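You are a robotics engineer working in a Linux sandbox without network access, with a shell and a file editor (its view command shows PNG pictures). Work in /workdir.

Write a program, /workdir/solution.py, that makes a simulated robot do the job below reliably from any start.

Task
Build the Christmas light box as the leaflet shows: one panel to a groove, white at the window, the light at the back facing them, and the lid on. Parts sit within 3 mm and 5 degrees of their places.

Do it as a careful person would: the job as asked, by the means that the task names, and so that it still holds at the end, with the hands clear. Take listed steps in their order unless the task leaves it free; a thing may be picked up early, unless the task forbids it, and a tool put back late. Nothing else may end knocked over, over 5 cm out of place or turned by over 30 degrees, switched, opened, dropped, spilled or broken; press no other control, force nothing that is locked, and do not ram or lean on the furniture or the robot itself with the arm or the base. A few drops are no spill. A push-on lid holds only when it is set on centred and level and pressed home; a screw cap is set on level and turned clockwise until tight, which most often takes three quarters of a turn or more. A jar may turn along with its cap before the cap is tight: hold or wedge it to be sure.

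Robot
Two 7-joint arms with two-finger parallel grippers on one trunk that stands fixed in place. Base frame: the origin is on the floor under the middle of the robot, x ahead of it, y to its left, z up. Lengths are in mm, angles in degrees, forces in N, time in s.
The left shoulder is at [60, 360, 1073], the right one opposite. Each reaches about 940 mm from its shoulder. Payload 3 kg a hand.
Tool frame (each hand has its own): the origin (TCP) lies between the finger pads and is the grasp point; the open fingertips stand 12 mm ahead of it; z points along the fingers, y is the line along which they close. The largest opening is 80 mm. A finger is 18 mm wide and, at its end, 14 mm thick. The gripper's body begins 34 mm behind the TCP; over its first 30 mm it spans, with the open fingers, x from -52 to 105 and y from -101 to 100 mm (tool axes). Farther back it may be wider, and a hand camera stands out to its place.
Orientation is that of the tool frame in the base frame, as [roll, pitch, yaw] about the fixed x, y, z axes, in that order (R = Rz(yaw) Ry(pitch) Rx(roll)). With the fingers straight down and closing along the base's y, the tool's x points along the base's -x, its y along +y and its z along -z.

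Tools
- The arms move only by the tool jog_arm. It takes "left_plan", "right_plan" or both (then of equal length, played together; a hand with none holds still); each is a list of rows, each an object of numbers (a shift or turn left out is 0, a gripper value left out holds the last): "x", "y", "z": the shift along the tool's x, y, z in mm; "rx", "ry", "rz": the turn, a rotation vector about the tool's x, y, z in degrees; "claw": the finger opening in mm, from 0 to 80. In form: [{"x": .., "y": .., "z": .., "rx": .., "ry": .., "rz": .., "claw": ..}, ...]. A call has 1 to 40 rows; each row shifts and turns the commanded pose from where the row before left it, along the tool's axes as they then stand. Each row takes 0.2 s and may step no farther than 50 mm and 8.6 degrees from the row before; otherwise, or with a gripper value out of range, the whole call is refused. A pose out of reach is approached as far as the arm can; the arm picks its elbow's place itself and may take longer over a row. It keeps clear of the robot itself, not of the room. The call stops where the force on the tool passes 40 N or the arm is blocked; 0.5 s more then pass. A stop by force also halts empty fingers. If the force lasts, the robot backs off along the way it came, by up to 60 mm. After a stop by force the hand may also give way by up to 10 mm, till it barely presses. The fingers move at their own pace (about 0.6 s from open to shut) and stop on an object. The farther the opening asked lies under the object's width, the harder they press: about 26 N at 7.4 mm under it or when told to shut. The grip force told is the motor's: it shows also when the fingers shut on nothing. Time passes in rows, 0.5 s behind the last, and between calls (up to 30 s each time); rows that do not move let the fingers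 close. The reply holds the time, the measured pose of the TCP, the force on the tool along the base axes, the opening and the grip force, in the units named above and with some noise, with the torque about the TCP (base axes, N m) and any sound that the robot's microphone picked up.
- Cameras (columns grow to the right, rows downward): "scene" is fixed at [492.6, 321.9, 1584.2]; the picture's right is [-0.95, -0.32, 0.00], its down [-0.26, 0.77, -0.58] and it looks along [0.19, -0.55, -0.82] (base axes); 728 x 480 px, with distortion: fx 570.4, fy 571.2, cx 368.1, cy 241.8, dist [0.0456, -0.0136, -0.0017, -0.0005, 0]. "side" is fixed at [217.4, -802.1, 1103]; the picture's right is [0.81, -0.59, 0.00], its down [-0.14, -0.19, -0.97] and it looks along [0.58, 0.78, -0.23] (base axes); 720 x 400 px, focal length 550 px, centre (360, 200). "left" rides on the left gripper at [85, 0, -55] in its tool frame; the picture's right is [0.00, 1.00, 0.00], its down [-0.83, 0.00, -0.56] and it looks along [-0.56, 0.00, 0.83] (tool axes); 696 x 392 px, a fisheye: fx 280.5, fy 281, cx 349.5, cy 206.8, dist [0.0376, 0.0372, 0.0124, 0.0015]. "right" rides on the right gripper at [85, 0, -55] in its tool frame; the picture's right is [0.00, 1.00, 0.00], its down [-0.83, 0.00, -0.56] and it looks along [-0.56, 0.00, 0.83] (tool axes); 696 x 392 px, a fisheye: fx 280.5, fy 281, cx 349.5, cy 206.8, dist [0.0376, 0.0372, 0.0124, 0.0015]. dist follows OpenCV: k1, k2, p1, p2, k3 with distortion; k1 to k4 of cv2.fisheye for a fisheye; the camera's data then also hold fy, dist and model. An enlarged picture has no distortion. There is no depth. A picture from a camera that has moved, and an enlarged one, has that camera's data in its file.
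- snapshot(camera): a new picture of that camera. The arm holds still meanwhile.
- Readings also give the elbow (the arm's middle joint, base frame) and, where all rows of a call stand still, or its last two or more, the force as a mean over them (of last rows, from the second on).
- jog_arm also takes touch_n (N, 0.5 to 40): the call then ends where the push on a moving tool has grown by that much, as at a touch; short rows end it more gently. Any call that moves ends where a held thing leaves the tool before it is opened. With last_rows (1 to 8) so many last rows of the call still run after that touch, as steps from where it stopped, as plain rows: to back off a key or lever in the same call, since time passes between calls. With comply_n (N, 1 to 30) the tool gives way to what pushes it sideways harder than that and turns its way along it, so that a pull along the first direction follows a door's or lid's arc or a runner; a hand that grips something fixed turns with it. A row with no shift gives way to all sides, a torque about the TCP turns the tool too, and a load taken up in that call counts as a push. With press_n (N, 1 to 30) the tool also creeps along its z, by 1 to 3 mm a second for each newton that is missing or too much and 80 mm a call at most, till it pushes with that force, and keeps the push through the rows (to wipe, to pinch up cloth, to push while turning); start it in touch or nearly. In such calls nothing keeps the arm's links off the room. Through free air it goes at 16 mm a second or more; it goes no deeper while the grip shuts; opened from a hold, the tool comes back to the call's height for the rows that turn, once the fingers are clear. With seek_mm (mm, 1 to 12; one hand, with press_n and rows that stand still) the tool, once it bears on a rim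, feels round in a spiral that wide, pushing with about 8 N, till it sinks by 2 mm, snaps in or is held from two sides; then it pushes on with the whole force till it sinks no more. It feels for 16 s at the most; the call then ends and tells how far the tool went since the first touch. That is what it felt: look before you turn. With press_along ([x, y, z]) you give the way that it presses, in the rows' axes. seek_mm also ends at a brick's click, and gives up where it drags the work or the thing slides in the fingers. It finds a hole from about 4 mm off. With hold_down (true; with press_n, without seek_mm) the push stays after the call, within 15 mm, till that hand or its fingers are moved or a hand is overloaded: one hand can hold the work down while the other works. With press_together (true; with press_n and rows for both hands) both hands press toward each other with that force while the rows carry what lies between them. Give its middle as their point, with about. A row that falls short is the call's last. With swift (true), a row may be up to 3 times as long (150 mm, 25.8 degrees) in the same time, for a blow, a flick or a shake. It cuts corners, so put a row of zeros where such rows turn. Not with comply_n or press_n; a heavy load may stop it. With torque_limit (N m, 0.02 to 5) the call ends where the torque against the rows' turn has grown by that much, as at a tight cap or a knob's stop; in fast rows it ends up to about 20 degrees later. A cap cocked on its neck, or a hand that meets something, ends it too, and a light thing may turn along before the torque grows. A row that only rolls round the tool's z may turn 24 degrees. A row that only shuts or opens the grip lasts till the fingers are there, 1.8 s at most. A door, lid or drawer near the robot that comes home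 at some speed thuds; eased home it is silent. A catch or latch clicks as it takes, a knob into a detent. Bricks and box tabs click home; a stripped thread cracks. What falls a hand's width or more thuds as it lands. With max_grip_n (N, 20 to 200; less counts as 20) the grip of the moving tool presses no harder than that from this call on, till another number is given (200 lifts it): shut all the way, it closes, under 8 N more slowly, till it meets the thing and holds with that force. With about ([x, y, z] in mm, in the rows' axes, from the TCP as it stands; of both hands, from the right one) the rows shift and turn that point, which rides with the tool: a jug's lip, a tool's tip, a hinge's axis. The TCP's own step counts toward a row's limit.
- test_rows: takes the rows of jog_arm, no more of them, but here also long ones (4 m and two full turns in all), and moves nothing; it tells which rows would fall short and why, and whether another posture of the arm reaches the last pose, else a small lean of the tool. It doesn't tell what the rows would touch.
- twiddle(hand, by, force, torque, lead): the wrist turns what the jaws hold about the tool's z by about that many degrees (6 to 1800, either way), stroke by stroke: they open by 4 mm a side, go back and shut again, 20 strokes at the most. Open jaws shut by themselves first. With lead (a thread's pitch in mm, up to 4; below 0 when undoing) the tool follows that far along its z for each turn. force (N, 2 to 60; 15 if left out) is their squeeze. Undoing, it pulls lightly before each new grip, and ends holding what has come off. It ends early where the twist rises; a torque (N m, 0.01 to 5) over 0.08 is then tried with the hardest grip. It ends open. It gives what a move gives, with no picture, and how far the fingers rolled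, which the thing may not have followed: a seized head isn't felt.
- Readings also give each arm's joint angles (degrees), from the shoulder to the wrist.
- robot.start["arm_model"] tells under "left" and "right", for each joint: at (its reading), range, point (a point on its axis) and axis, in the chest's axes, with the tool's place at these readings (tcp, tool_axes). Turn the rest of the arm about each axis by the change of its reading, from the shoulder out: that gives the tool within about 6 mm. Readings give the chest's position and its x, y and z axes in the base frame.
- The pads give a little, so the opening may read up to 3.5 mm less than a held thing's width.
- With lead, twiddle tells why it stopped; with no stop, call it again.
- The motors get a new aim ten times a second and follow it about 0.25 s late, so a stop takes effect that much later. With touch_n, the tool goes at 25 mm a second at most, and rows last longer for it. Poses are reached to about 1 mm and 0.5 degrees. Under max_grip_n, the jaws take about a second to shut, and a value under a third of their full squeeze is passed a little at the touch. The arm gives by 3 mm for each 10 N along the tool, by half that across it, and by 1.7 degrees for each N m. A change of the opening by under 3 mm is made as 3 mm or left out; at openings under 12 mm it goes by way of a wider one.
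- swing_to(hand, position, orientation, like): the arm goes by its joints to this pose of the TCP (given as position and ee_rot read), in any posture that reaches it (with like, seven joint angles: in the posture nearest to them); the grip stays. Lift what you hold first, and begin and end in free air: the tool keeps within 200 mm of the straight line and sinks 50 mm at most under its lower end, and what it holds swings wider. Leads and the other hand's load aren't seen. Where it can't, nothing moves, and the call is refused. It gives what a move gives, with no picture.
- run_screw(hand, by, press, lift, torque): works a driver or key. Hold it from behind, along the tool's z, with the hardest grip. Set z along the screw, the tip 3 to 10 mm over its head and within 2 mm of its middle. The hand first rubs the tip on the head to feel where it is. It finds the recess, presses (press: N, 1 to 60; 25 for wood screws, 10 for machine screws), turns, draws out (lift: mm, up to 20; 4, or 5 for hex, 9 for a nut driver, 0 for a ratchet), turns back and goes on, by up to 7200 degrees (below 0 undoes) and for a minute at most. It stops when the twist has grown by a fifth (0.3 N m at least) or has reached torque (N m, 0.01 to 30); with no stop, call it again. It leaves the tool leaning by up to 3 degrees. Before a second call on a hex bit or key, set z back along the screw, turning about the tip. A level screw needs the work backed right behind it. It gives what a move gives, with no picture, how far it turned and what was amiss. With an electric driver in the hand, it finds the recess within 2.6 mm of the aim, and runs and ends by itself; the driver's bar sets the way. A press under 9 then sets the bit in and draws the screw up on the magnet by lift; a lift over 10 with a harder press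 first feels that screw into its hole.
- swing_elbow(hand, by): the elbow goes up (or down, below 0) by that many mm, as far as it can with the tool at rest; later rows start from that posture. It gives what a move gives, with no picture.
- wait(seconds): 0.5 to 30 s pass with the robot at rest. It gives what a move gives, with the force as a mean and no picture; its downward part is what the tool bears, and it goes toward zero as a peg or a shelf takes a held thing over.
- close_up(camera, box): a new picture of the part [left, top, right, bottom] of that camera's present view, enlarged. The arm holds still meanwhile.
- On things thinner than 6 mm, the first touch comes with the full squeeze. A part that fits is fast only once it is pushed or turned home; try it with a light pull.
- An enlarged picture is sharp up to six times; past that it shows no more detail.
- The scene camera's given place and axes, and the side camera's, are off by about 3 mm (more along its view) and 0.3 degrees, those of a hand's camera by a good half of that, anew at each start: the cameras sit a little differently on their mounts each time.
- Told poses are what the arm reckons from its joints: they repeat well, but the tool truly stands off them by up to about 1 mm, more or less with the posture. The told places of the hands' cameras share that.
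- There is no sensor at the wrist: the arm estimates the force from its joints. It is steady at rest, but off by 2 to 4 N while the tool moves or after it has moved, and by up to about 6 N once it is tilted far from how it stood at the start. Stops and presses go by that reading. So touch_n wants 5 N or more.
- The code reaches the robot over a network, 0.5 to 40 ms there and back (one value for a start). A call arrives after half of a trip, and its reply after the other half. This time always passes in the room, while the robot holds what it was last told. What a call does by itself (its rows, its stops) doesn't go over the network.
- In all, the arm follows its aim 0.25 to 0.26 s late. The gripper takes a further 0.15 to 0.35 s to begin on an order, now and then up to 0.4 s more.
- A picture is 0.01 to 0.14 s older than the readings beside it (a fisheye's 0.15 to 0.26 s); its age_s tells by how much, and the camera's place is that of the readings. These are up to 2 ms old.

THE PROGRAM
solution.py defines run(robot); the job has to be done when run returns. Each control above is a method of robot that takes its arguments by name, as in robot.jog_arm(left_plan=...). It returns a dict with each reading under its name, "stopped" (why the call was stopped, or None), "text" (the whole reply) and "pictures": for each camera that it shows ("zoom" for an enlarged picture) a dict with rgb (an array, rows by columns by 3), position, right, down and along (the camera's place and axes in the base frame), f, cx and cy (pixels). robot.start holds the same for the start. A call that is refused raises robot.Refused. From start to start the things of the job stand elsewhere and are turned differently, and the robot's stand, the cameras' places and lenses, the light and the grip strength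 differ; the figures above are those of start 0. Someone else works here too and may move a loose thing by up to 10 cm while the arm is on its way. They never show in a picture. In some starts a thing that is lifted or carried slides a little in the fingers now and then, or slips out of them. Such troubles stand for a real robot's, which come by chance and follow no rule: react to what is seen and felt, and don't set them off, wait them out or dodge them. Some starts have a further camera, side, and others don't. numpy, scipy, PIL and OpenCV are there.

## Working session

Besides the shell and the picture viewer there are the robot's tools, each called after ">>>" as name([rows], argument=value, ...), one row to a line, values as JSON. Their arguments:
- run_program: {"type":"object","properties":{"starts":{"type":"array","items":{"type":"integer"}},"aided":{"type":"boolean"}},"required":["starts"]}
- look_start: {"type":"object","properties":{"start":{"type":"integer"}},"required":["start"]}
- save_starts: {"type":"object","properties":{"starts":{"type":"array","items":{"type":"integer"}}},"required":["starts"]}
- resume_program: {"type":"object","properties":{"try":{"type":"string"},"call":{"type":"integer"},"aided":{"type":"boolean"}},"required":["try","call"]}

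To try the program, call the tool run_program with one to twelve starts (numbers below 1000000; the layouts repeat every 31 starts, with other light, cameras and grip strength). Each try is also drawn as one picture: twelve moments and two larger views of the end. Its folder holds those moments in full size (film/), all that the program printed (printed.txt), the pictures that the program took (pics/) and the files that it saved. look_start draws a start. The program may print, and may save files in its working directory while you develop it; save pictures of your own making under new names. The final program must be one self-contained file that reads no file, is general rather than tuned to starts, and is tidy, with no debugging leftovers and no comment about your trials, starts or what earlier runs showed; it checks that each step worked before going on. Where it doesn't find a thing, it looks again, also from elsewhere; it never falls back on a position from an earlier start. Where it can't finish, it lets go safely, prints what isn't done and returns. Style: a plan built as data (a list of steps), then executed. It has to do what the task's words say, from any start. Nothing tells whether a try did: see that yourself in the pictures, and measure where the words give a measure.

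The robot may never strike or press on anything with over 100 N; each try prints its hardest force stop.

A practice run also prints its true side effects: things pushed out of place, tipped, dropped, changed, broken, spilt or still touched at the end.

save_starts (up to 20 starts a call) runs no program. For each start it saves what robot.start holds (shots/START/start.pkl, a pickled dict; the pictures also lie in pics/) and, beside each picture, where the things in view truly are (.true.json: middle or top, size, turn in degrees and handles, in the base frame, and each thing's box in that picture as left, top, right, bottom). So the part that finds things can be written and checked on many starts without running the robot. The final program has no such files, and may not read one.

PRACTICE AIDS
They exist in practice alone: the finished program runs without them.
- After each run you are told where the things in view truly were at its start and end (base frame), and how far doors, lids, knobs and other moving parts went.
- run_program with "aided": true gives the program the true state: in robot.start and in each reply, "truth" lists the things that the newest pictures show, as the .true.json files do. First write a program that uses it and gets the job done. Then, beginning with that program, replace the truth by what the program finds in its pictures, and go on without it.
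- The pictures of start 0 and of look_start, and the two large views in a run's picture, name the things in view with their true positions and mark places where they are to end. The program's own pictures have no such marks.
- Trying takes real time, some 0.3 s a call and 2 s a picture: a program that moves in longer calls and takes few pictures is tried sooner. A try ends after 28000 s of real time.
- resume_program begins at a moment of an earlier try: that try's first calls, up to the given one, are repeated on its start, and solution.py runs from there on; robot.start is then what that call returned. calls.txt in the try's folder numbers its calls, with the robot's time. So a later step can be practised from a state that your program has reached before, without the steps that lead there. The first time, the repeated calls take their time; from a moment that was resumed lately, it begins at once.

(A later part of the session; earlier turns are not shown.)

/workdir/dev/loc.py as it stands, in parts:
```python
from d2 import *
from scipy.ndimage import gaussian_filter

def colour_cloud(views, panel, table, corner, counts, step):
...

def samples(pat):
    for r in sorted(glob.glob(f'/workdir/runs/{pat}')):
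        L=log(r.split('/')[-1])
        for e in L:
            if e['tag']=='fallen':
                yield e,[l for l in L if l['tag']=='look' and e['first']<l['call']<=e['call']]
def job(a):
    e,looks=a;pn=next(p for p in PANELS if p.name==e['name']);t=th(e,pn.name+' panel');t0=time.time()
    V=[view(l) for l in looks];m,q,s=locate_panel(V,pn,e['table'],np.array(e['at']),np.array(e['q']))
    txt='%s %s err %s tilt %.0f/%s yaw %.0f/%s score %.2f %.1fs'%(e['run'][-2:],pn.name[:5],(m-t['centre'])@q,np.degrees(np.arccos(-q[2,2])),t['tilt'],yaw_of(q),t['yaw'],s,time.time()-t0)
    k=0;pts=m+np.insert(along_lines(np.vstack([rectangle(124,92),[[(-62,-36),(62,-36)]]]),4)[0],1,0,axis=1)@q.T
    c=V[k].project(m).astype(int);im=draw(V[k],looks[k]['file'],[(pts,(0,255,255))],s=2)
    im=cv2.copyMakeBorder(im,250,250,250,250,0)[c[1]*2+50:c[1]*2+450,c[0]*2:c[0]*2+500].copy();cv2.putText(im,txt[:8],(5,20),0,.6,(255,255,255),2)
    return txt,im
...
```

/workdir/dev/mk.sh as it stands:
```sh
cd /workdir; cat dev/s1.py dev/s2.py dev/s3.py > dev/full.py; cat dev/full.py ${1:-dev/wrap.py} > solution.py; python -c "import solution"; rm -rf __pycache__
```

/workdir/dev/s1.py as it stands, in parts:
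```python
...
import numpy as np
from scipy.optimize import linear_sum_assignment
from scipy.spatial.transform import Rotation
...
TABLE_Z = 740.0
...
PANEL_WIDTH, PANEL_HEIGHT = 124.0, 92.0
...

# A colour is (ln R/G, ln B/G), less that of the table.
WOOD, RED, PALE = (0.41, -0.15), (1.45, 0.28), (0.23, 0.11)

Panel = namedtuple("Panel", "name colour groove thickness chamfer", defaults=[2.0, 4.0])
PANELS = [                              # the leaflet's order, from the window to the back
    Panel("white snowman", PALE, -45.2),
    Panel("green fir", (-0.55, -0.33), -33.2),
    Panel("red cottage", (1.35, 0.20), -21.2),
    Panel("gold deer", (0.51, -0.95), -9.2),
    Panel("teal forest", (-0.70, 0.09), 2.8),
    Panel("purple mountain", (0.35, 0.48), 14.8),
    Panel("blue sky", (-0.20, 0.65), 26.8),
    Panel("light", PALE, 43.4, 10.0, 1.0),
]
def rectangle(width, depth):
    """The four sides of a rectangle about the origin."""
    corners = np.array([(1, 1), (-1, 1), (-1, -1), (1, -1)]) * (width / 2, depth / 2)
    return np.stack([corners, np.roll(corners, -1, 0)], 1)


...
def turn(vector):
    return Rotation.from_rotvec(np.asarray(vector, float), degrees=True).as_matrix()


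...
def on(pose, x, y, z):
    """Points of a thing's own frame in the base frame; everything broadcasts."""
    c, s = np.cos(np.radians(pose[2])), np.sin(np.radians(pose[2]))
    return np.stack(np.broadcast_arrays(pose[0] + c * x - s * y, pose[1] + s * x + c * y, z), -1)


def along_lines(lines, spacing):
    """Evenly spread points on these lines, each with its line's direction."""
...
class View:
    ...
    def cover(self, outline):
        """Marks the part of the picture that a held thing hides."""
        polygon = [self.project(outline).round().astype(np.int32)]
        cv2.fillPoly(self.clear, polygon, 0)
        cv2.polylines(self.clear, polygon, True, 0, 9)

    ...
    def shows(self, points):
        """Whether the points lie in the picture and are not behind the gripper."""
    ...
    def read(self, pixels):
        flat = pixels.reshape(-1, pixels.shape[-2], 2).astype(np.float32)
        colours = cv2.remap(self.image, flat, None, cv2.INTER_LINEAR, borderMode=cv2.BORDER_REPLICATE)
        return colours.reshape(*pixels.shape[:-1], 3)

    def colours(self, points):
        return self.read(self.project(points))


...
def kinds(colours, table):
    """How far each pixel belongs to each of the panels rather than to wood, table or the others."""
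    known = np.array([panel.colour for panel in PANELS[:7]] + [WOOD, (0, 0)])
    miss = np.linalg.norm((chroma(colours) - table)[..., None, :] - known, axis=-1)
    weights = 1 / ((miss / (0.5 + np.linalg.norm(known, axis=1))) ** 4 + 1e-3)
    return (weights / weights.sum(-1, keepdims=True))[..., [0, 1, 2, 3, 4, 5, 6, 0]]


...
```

```bash
cd /workdir/dev; python - <<'E'
s=open('s1.py').read()
s=s.replace('from scipy.optimize import','from scipy.ndimage import gaussian_filter\nfrom scipy.optimize import')
s=s.replace('''Panel = namedtuple("Panel", "name colour groove thickness chamfer", defaults=[2.0, 4.0])''','''Panel = namedtuple("Panel", "name colour groove solid thickness chamfer", defaults=[False, 2.0, 4.0])''')
s=s.replace('Panel("blue sky", (-0.20, 0.65), 26.8)','Panel("blue sky", (-0.20, 0.65), 26.8, True)').replace('Panel("light", PALE, 43.4, 10.0, 1.0)','Panel("light", PALE, 43.4, True, 10.0, 1.0)')
s+='''

def colour_cloud(views, panel, table, grid):
    """For each point in space, how far the views agree that it has the panel's colour."""
    total, count = np.zeros(grid.shape[:-1]), np.zeros(grid.shape[:-1])
    for view in views:
        marked, shown = copy(view), view.shows(grid)
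        marked.image = np.float32(kinds(view.image, table)[..., [PANELS.index(panel)] * 3])
        total += marked.colours(grid)[..., 0] * shown
        count += shown
    return (total / np.maximum(count, len(views) / 2)) ** 2


def locate_panel(views, panel, table, near, upright):
    """Finds a loose panel in any attitude near this place; upright are its axes as last known.

    Random poses are improved step by step until the panel's border has its colour and the
    surroundings have not. Returns the middle, the axes and a merit from 0 to 1.
    """
    step, counts, random = 2.5, (140, 140, 84), np.random.default_rng(0)
    origin = np.append(near[:2] - step * counts[0] / 2, TABLE_Z - 10)
    grid = origin + step * np.moveaxis(np.indices(counts), 0, -1)
    cloud = colour_cloud(views, panel, table, grid)
    rings = np.array([rectangle(PANEL_WIDTH + more, PANEL_HEIGHT + more) for more in (-8, 8, -34)])
    spots = np.insert(np.linspace(rings[..., 0, :], rings[..., 1, :], 12, axis=2), 1, 0, axis=-1)

    def merit(field, middles, frames):
        cells = (middles[:, None] + spots.reshape(-1, 3) @ frames.transpose(0, 2, 1) - origin) / step + 0.5
        cells = np.clip(cells, 0, np.array(counts) - 1).astype(int)
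        border, outside, inside = field[tuple(cells.T)].reshape(*spots.shape[:3], -1).mean(2)
        contrast = border - outside                 # at the foot, a side, the top and the other side
        return 0.6 * contrast.mean(0) + 0.4 * contrast[1:].min(0) - (not panel.solid) * 0.2 * inside[2]

    frames = upright @ turn(random.normal(size=(30000, 3)) * random.choice((20, 90), (30000, 1)))
    anchors = random.choice(grid.reshape(-1, 3), len(frames), p=cloud.ravel() ** 2 / (cloud ** 2).sum())
    middles = anchors - np.einsum("nij,nj->ni", frames, random.choice(spots[0].reshape(-1, 3), len(frames)))
    for blur, keep, rounds in ((1.5, 1500, 40), (1.2, 400, 60), (0.8, 60, 300), (0.6, 10, 300)):
        field = gaussian_filter(cloud, blur)
        merits = merit(field, middles, frames)
        middles, frames, merits = (values[merits.argsort()[-keep:]] for values in (middles, frames, merits))
        for _ in range(rounds):
            shifts, twists = 3 * blur * random.random((keep, 1)) * random.normal(size=(2, keep, 3))
            tried = middles + shifts, frames @ turn(twists)
            gain = merit(field, *tried) - merits
            middles[gain > 0], frames[gain > 0] = tried[0][gain > 0], tried[1][gain > 0]
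            merits += np.maximum(gain, 0)
    middle = middles[merits.argmax()]
    twins = frames[merits.argmax()] * np.array([(1, 1, 1), (-1, -1, 1), (-1, 1, -1), (1, -1, -1)])[:, None]
    liking = merit(field, np.tile(middle, (4, 1)), twins) + 0.02 * (twins * upright).sum((1, 2))
    return middle, twins[liking.argmax()], merits.max()
'''
open('s1.py','w').write(s)
s=open('loc.py').read()
a=s.index('from scipy');b=s.index('def samples')
s=s[:a]+s[b:]
s=s.replace("V=[view(l) for l in looks];","V=[view(l) for l in looks];V=V[:4]+V[5:] if len(V)==6 else V;")
open('loc.py','w').write(s)
E
cd ..; sh dev/mk.sh; cd dev; OMP_NUM_THREADS=1 python loc.py '015_*'
```

```text
62 white err [-108.7 -207.7   18.8] tilt 42/0 yaw -168/-130.0 score 0.16 3.0s
62 green err [ 0.3  1.  -1. ] tilt 14/14 yaw -130/-130.0 score 0.39 2.8s
66 red c err [-25.9  75.6  86.6] tilt 103/0 yaw 2/-92.0 score 0.50 3.1s
66 teal  err [ 37.5  40.6 -12.2] tilt 88/0 yaw 178/-94.0 score 0.11 2.9s
66 purpl err [-2.3  0.1 -2.4] tilt 6/7 yaw -95/-94.0 score 0.54 2.8s
67 green err [ 2.6  0.8 -4.9] tilt 132/52 yaw -87/-86.0 score 0.43 2.7s
67 teal  err [1.3 8.1 4.9] tilt 92/90 yaw -85/-87.0 score 0.57 2.7s
67 light err [ 34.3  85.8 156.4] tilt 113/7 yaw -90/-86.0 score 0.37 2.6s
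71 white err [-83.7  88.1 151.7] tilt 118/0 yaw -91/-88.0 score 0.16 2.9s
71 gold  err [-1.9  1.2  1.5] tilt 89/90 yaw 163/163.0 score 0.70 2.8s
71 teal  err [ 42.4  35.  -10. ] tilt 87/0 yaw -178/-88.0 score 0.11 2.8s
71 blue  err [ 2.2 -2.3  0.8] tilt 43/46 yaw -92/-89.0 score 0.51 2.7s
72 green err [-1.8 -0.2 -3.4] tilt 3/0 yaw -90/-89.0 score 0.11 2.7s
72 gold  err [-1.2 35.3 18.9] tilt 58/0 yaw -89/-89.0 score 0.14 2.6s
72 teal  err [-0.7  1.6 -3.5] tilt 13/13 yaw -90/-89.0 score 0.40 2.7s
72 purpl err [-2.  -0.7 -1.4] tilt 32/33 yaw -90/-89.0 score 0.57 2.7s
```

View /tmp/a.png

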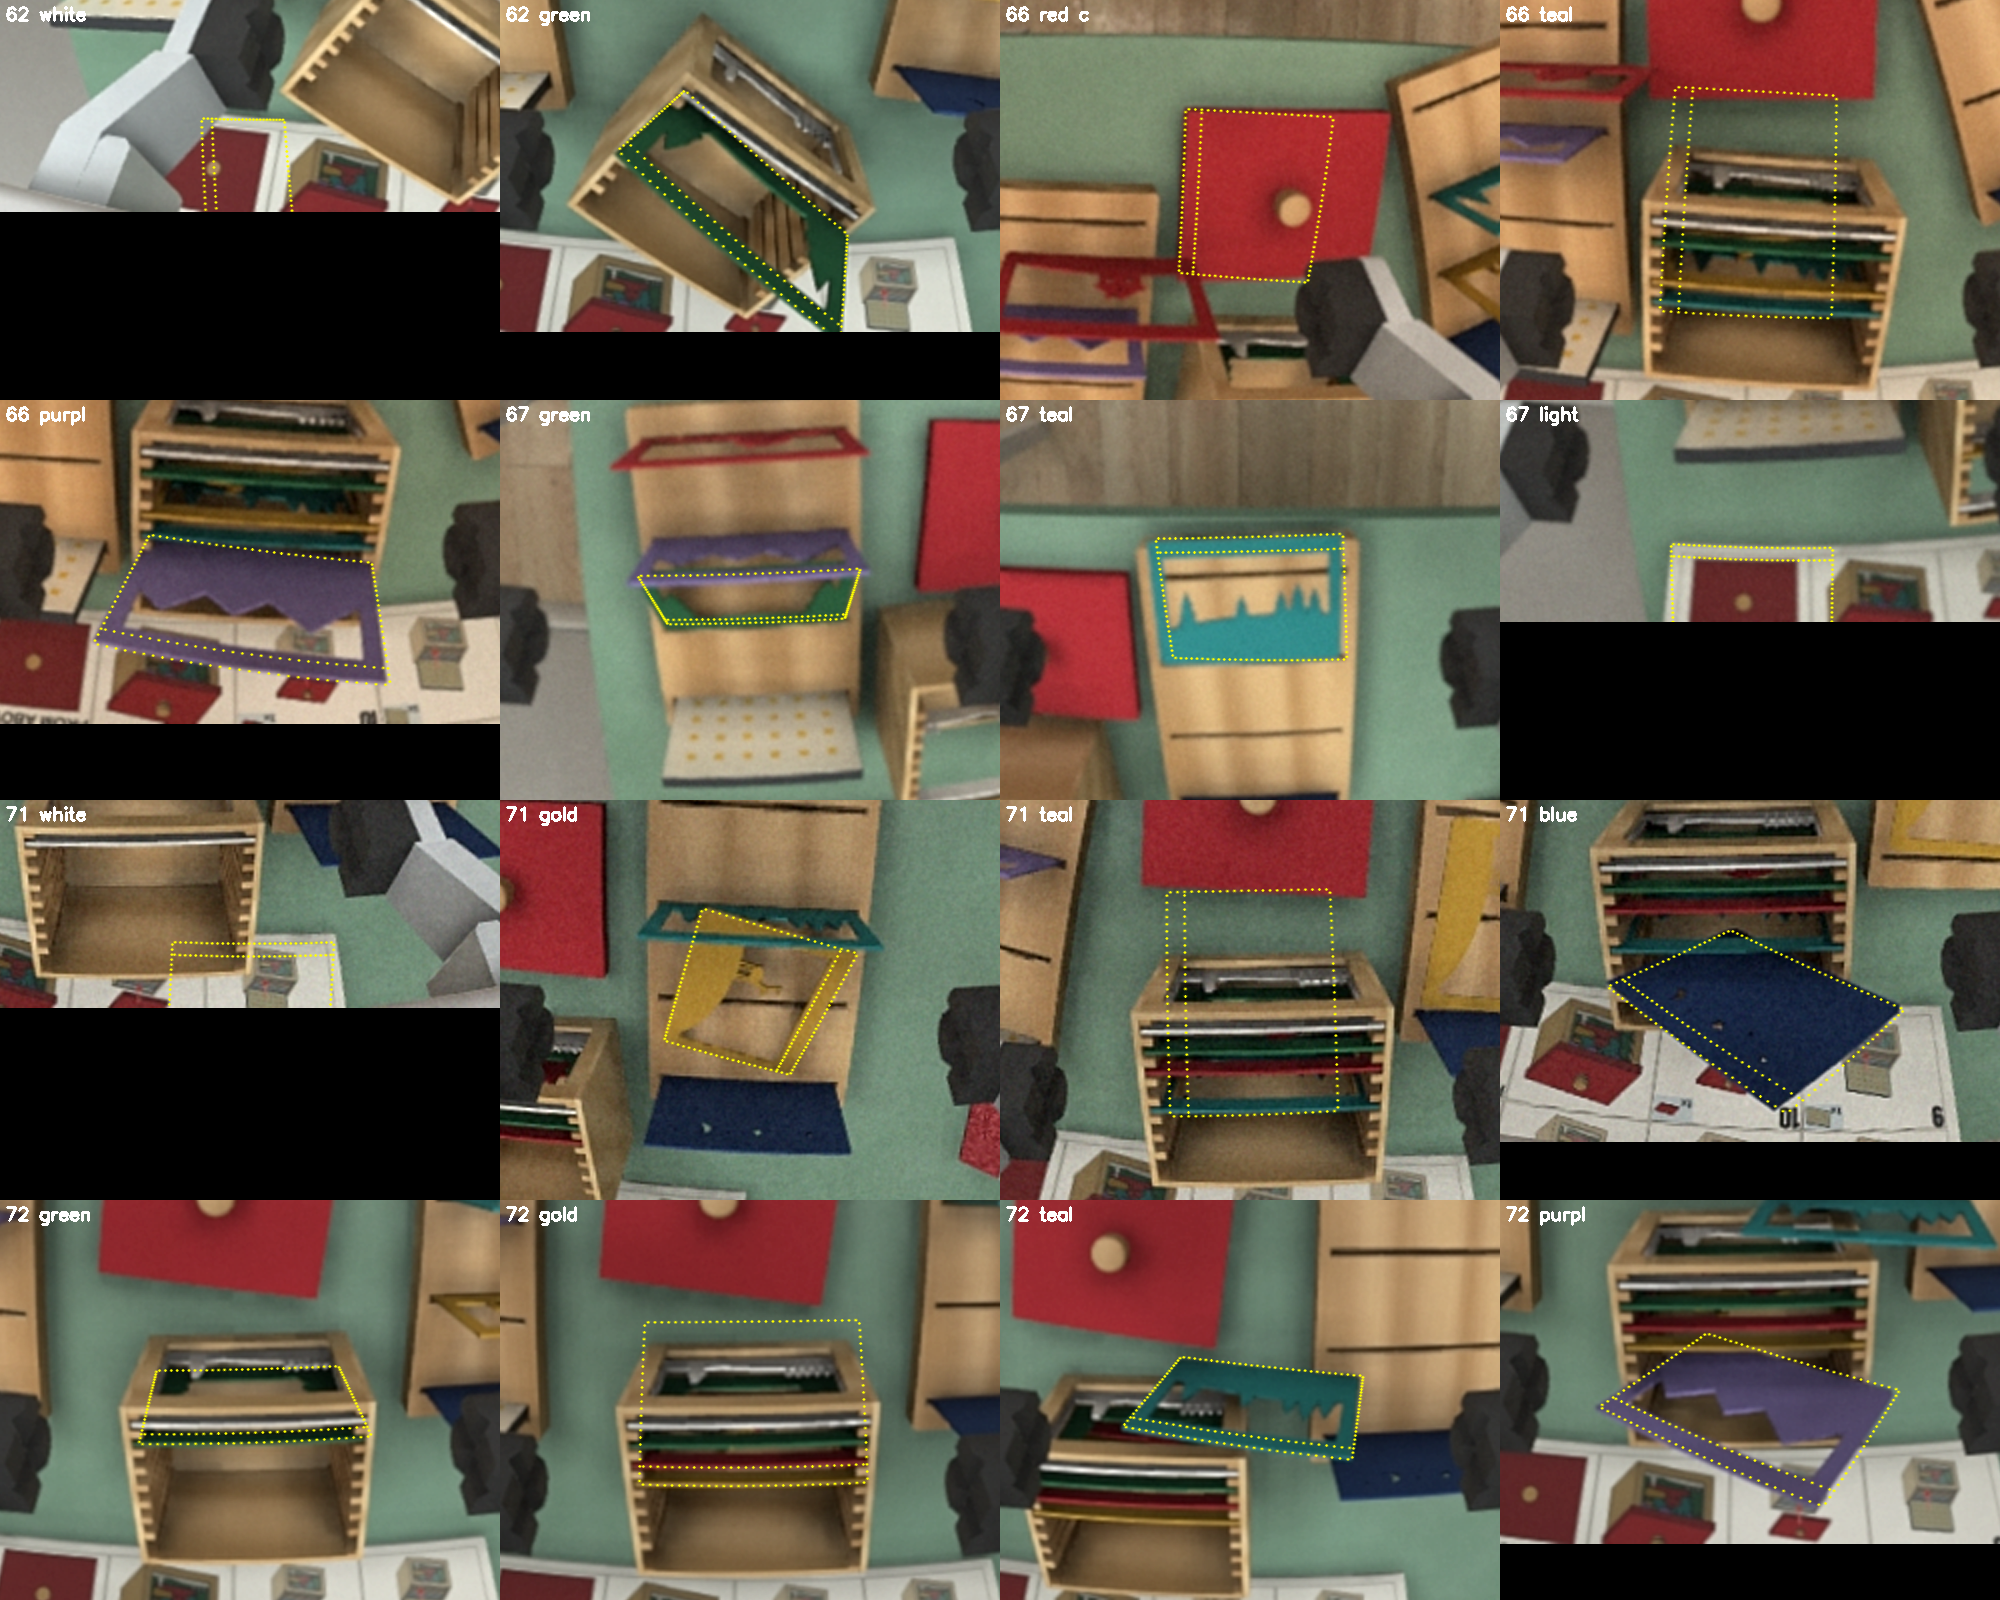

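```bash
cd /workdir/dev; python - <<'E'
s=open('s1.py').read()
a=s.index('    def merit(field, middles, frames):');b=s.index('    frames = upright @ turn(')
s=s[:a]+'''    def contrasts(field, middles, frames):
        """Across the foot, a side, the top and the other side; and across the top of the window."""
        cells = (middles[:, None] + spots.reshape(-1, 3) @ frames.transpose(0, 2, 1) - origin) / step + 0.5
        cells = np.clip(cells, 0, np.array(counts) - 1).astype(int)
        border, outside, inside = field[tuple(cells.T)].reshape(*spots.shape[:3], -1).mean(2)
        return np.vstack([border - outside, border[2] - inside[2] * (not panel.solid)])

    def merit(field, middles, frames):
        return contrasts(field, middles, frames).mean(0) * (middles[:, 0] < FARTHEST_X) * (middles[:, 2] > origin[2])

'''+s[b:]
s=s.replace('''+ 0.02 * (twins * upright).sum((1, 2))
    return middle, twins[liking.argmax()], merits.max()''','''+ 0.05 * (twins * upright).sum((1, 2))
    axes = twins[liking.argmax()]
    return middle, axes, contrasts(field, middle[None], axes[None])[1:4].min()''')
s=s.replace("surroundings have not. Returns the middle, the axes and a merit from 0 to 1.","surroundings have not. Returns the middle, the axes and the weakest contrast, from 0 to 1.")
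s=s.replace('''
# A colour is (ln''','''FARTHEST_X = 880.0                      # the leaflet stands behind this

# A colour is (ln''')
open('s1.py','w').write(s)
s=open('loc.py').read()
s=s.replace("m,q,s=locate_panel","[v.cover(on(e['lid'],*along_lines(rectangle(141,120),20)[0].T,z)) for v in V for z in(740,754) if pn.name[0]=='r'];m,q,s=locate_panel")
open('loc.py','w').write(s)
E
cd ..; sh dev/mk.sh; cd dev; OMP_NUM_THREADS=1 python loc.py '015_*'
```

```text
62 white err [211.5  27.1  18.4] tilt 42/0 yaw -91/-130.0 score 0.03 2.8s
62 green err [1.1 0.6 1.5] tilt 13/14 yaw -130/-130.0 score 0.38 2.7s
66 red c err [-0.7  1.1 -5.3] tilt 1/0 yaw -92/-92.0 score 0.30 2.9s
66 teal  err [-3.7 19.2  1.8] tilt 26/0 yaw -94/-94.0 score 0.00 2.6s
66 purpl err [-2.2  0.3 -2.3] tilt 6/7 yaw -95/-94.0 score 0.55 2.7s
67 green err [ 2.5 -1.9  2.8] tilt 47/52 yaw -86/-86.0 score 0.13 2.7s
67 teal  err [1.  1.2 3.6] tilt 89/90 yaw -87/-87.0 score 0.60 2.7s
67 light err [ -20.7  -99.9 -179.5] tilt 89/7 yaw -0/-86.0 score 0.06 2.7s
71 white err [243.5 -27.6 -31.2] tilt 33/0 yaw -77/-88.0 score 0.02 2.6s
71 gold  err [-1.7 -0.5  2.4] tilt 90/90 yaw 163/163.0 score 0.58 2.6s
71 teal  err [-1.6 16.5  6.6] tilt 28/0 yaw -90/-88.0 score 0.01 2.6s
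71 blue  err [ 3.6 -2.3  1.9] tilt 45/46 yaw -91/-89.0 score 0.35 2.6s
72 green err [ 2.3 -0.3 -2.9] tilt 1/0 yaw -89/-89.0 score 0.03 2.6s
72 gold  err [-0.6 43.7 32.4] tilt 77/0 yaw -88/-89.0 score 0.04 2.6s
72 teal  err [-0.9  1.1 -1.9] tilt 11/13 yaw -90/-89.0 score 0.37 2.7s
72 purpl err [-1.5 -0.7 -1.2] tilt 32/33 yaw -90/-89.0 score 0.51 2.6s
```

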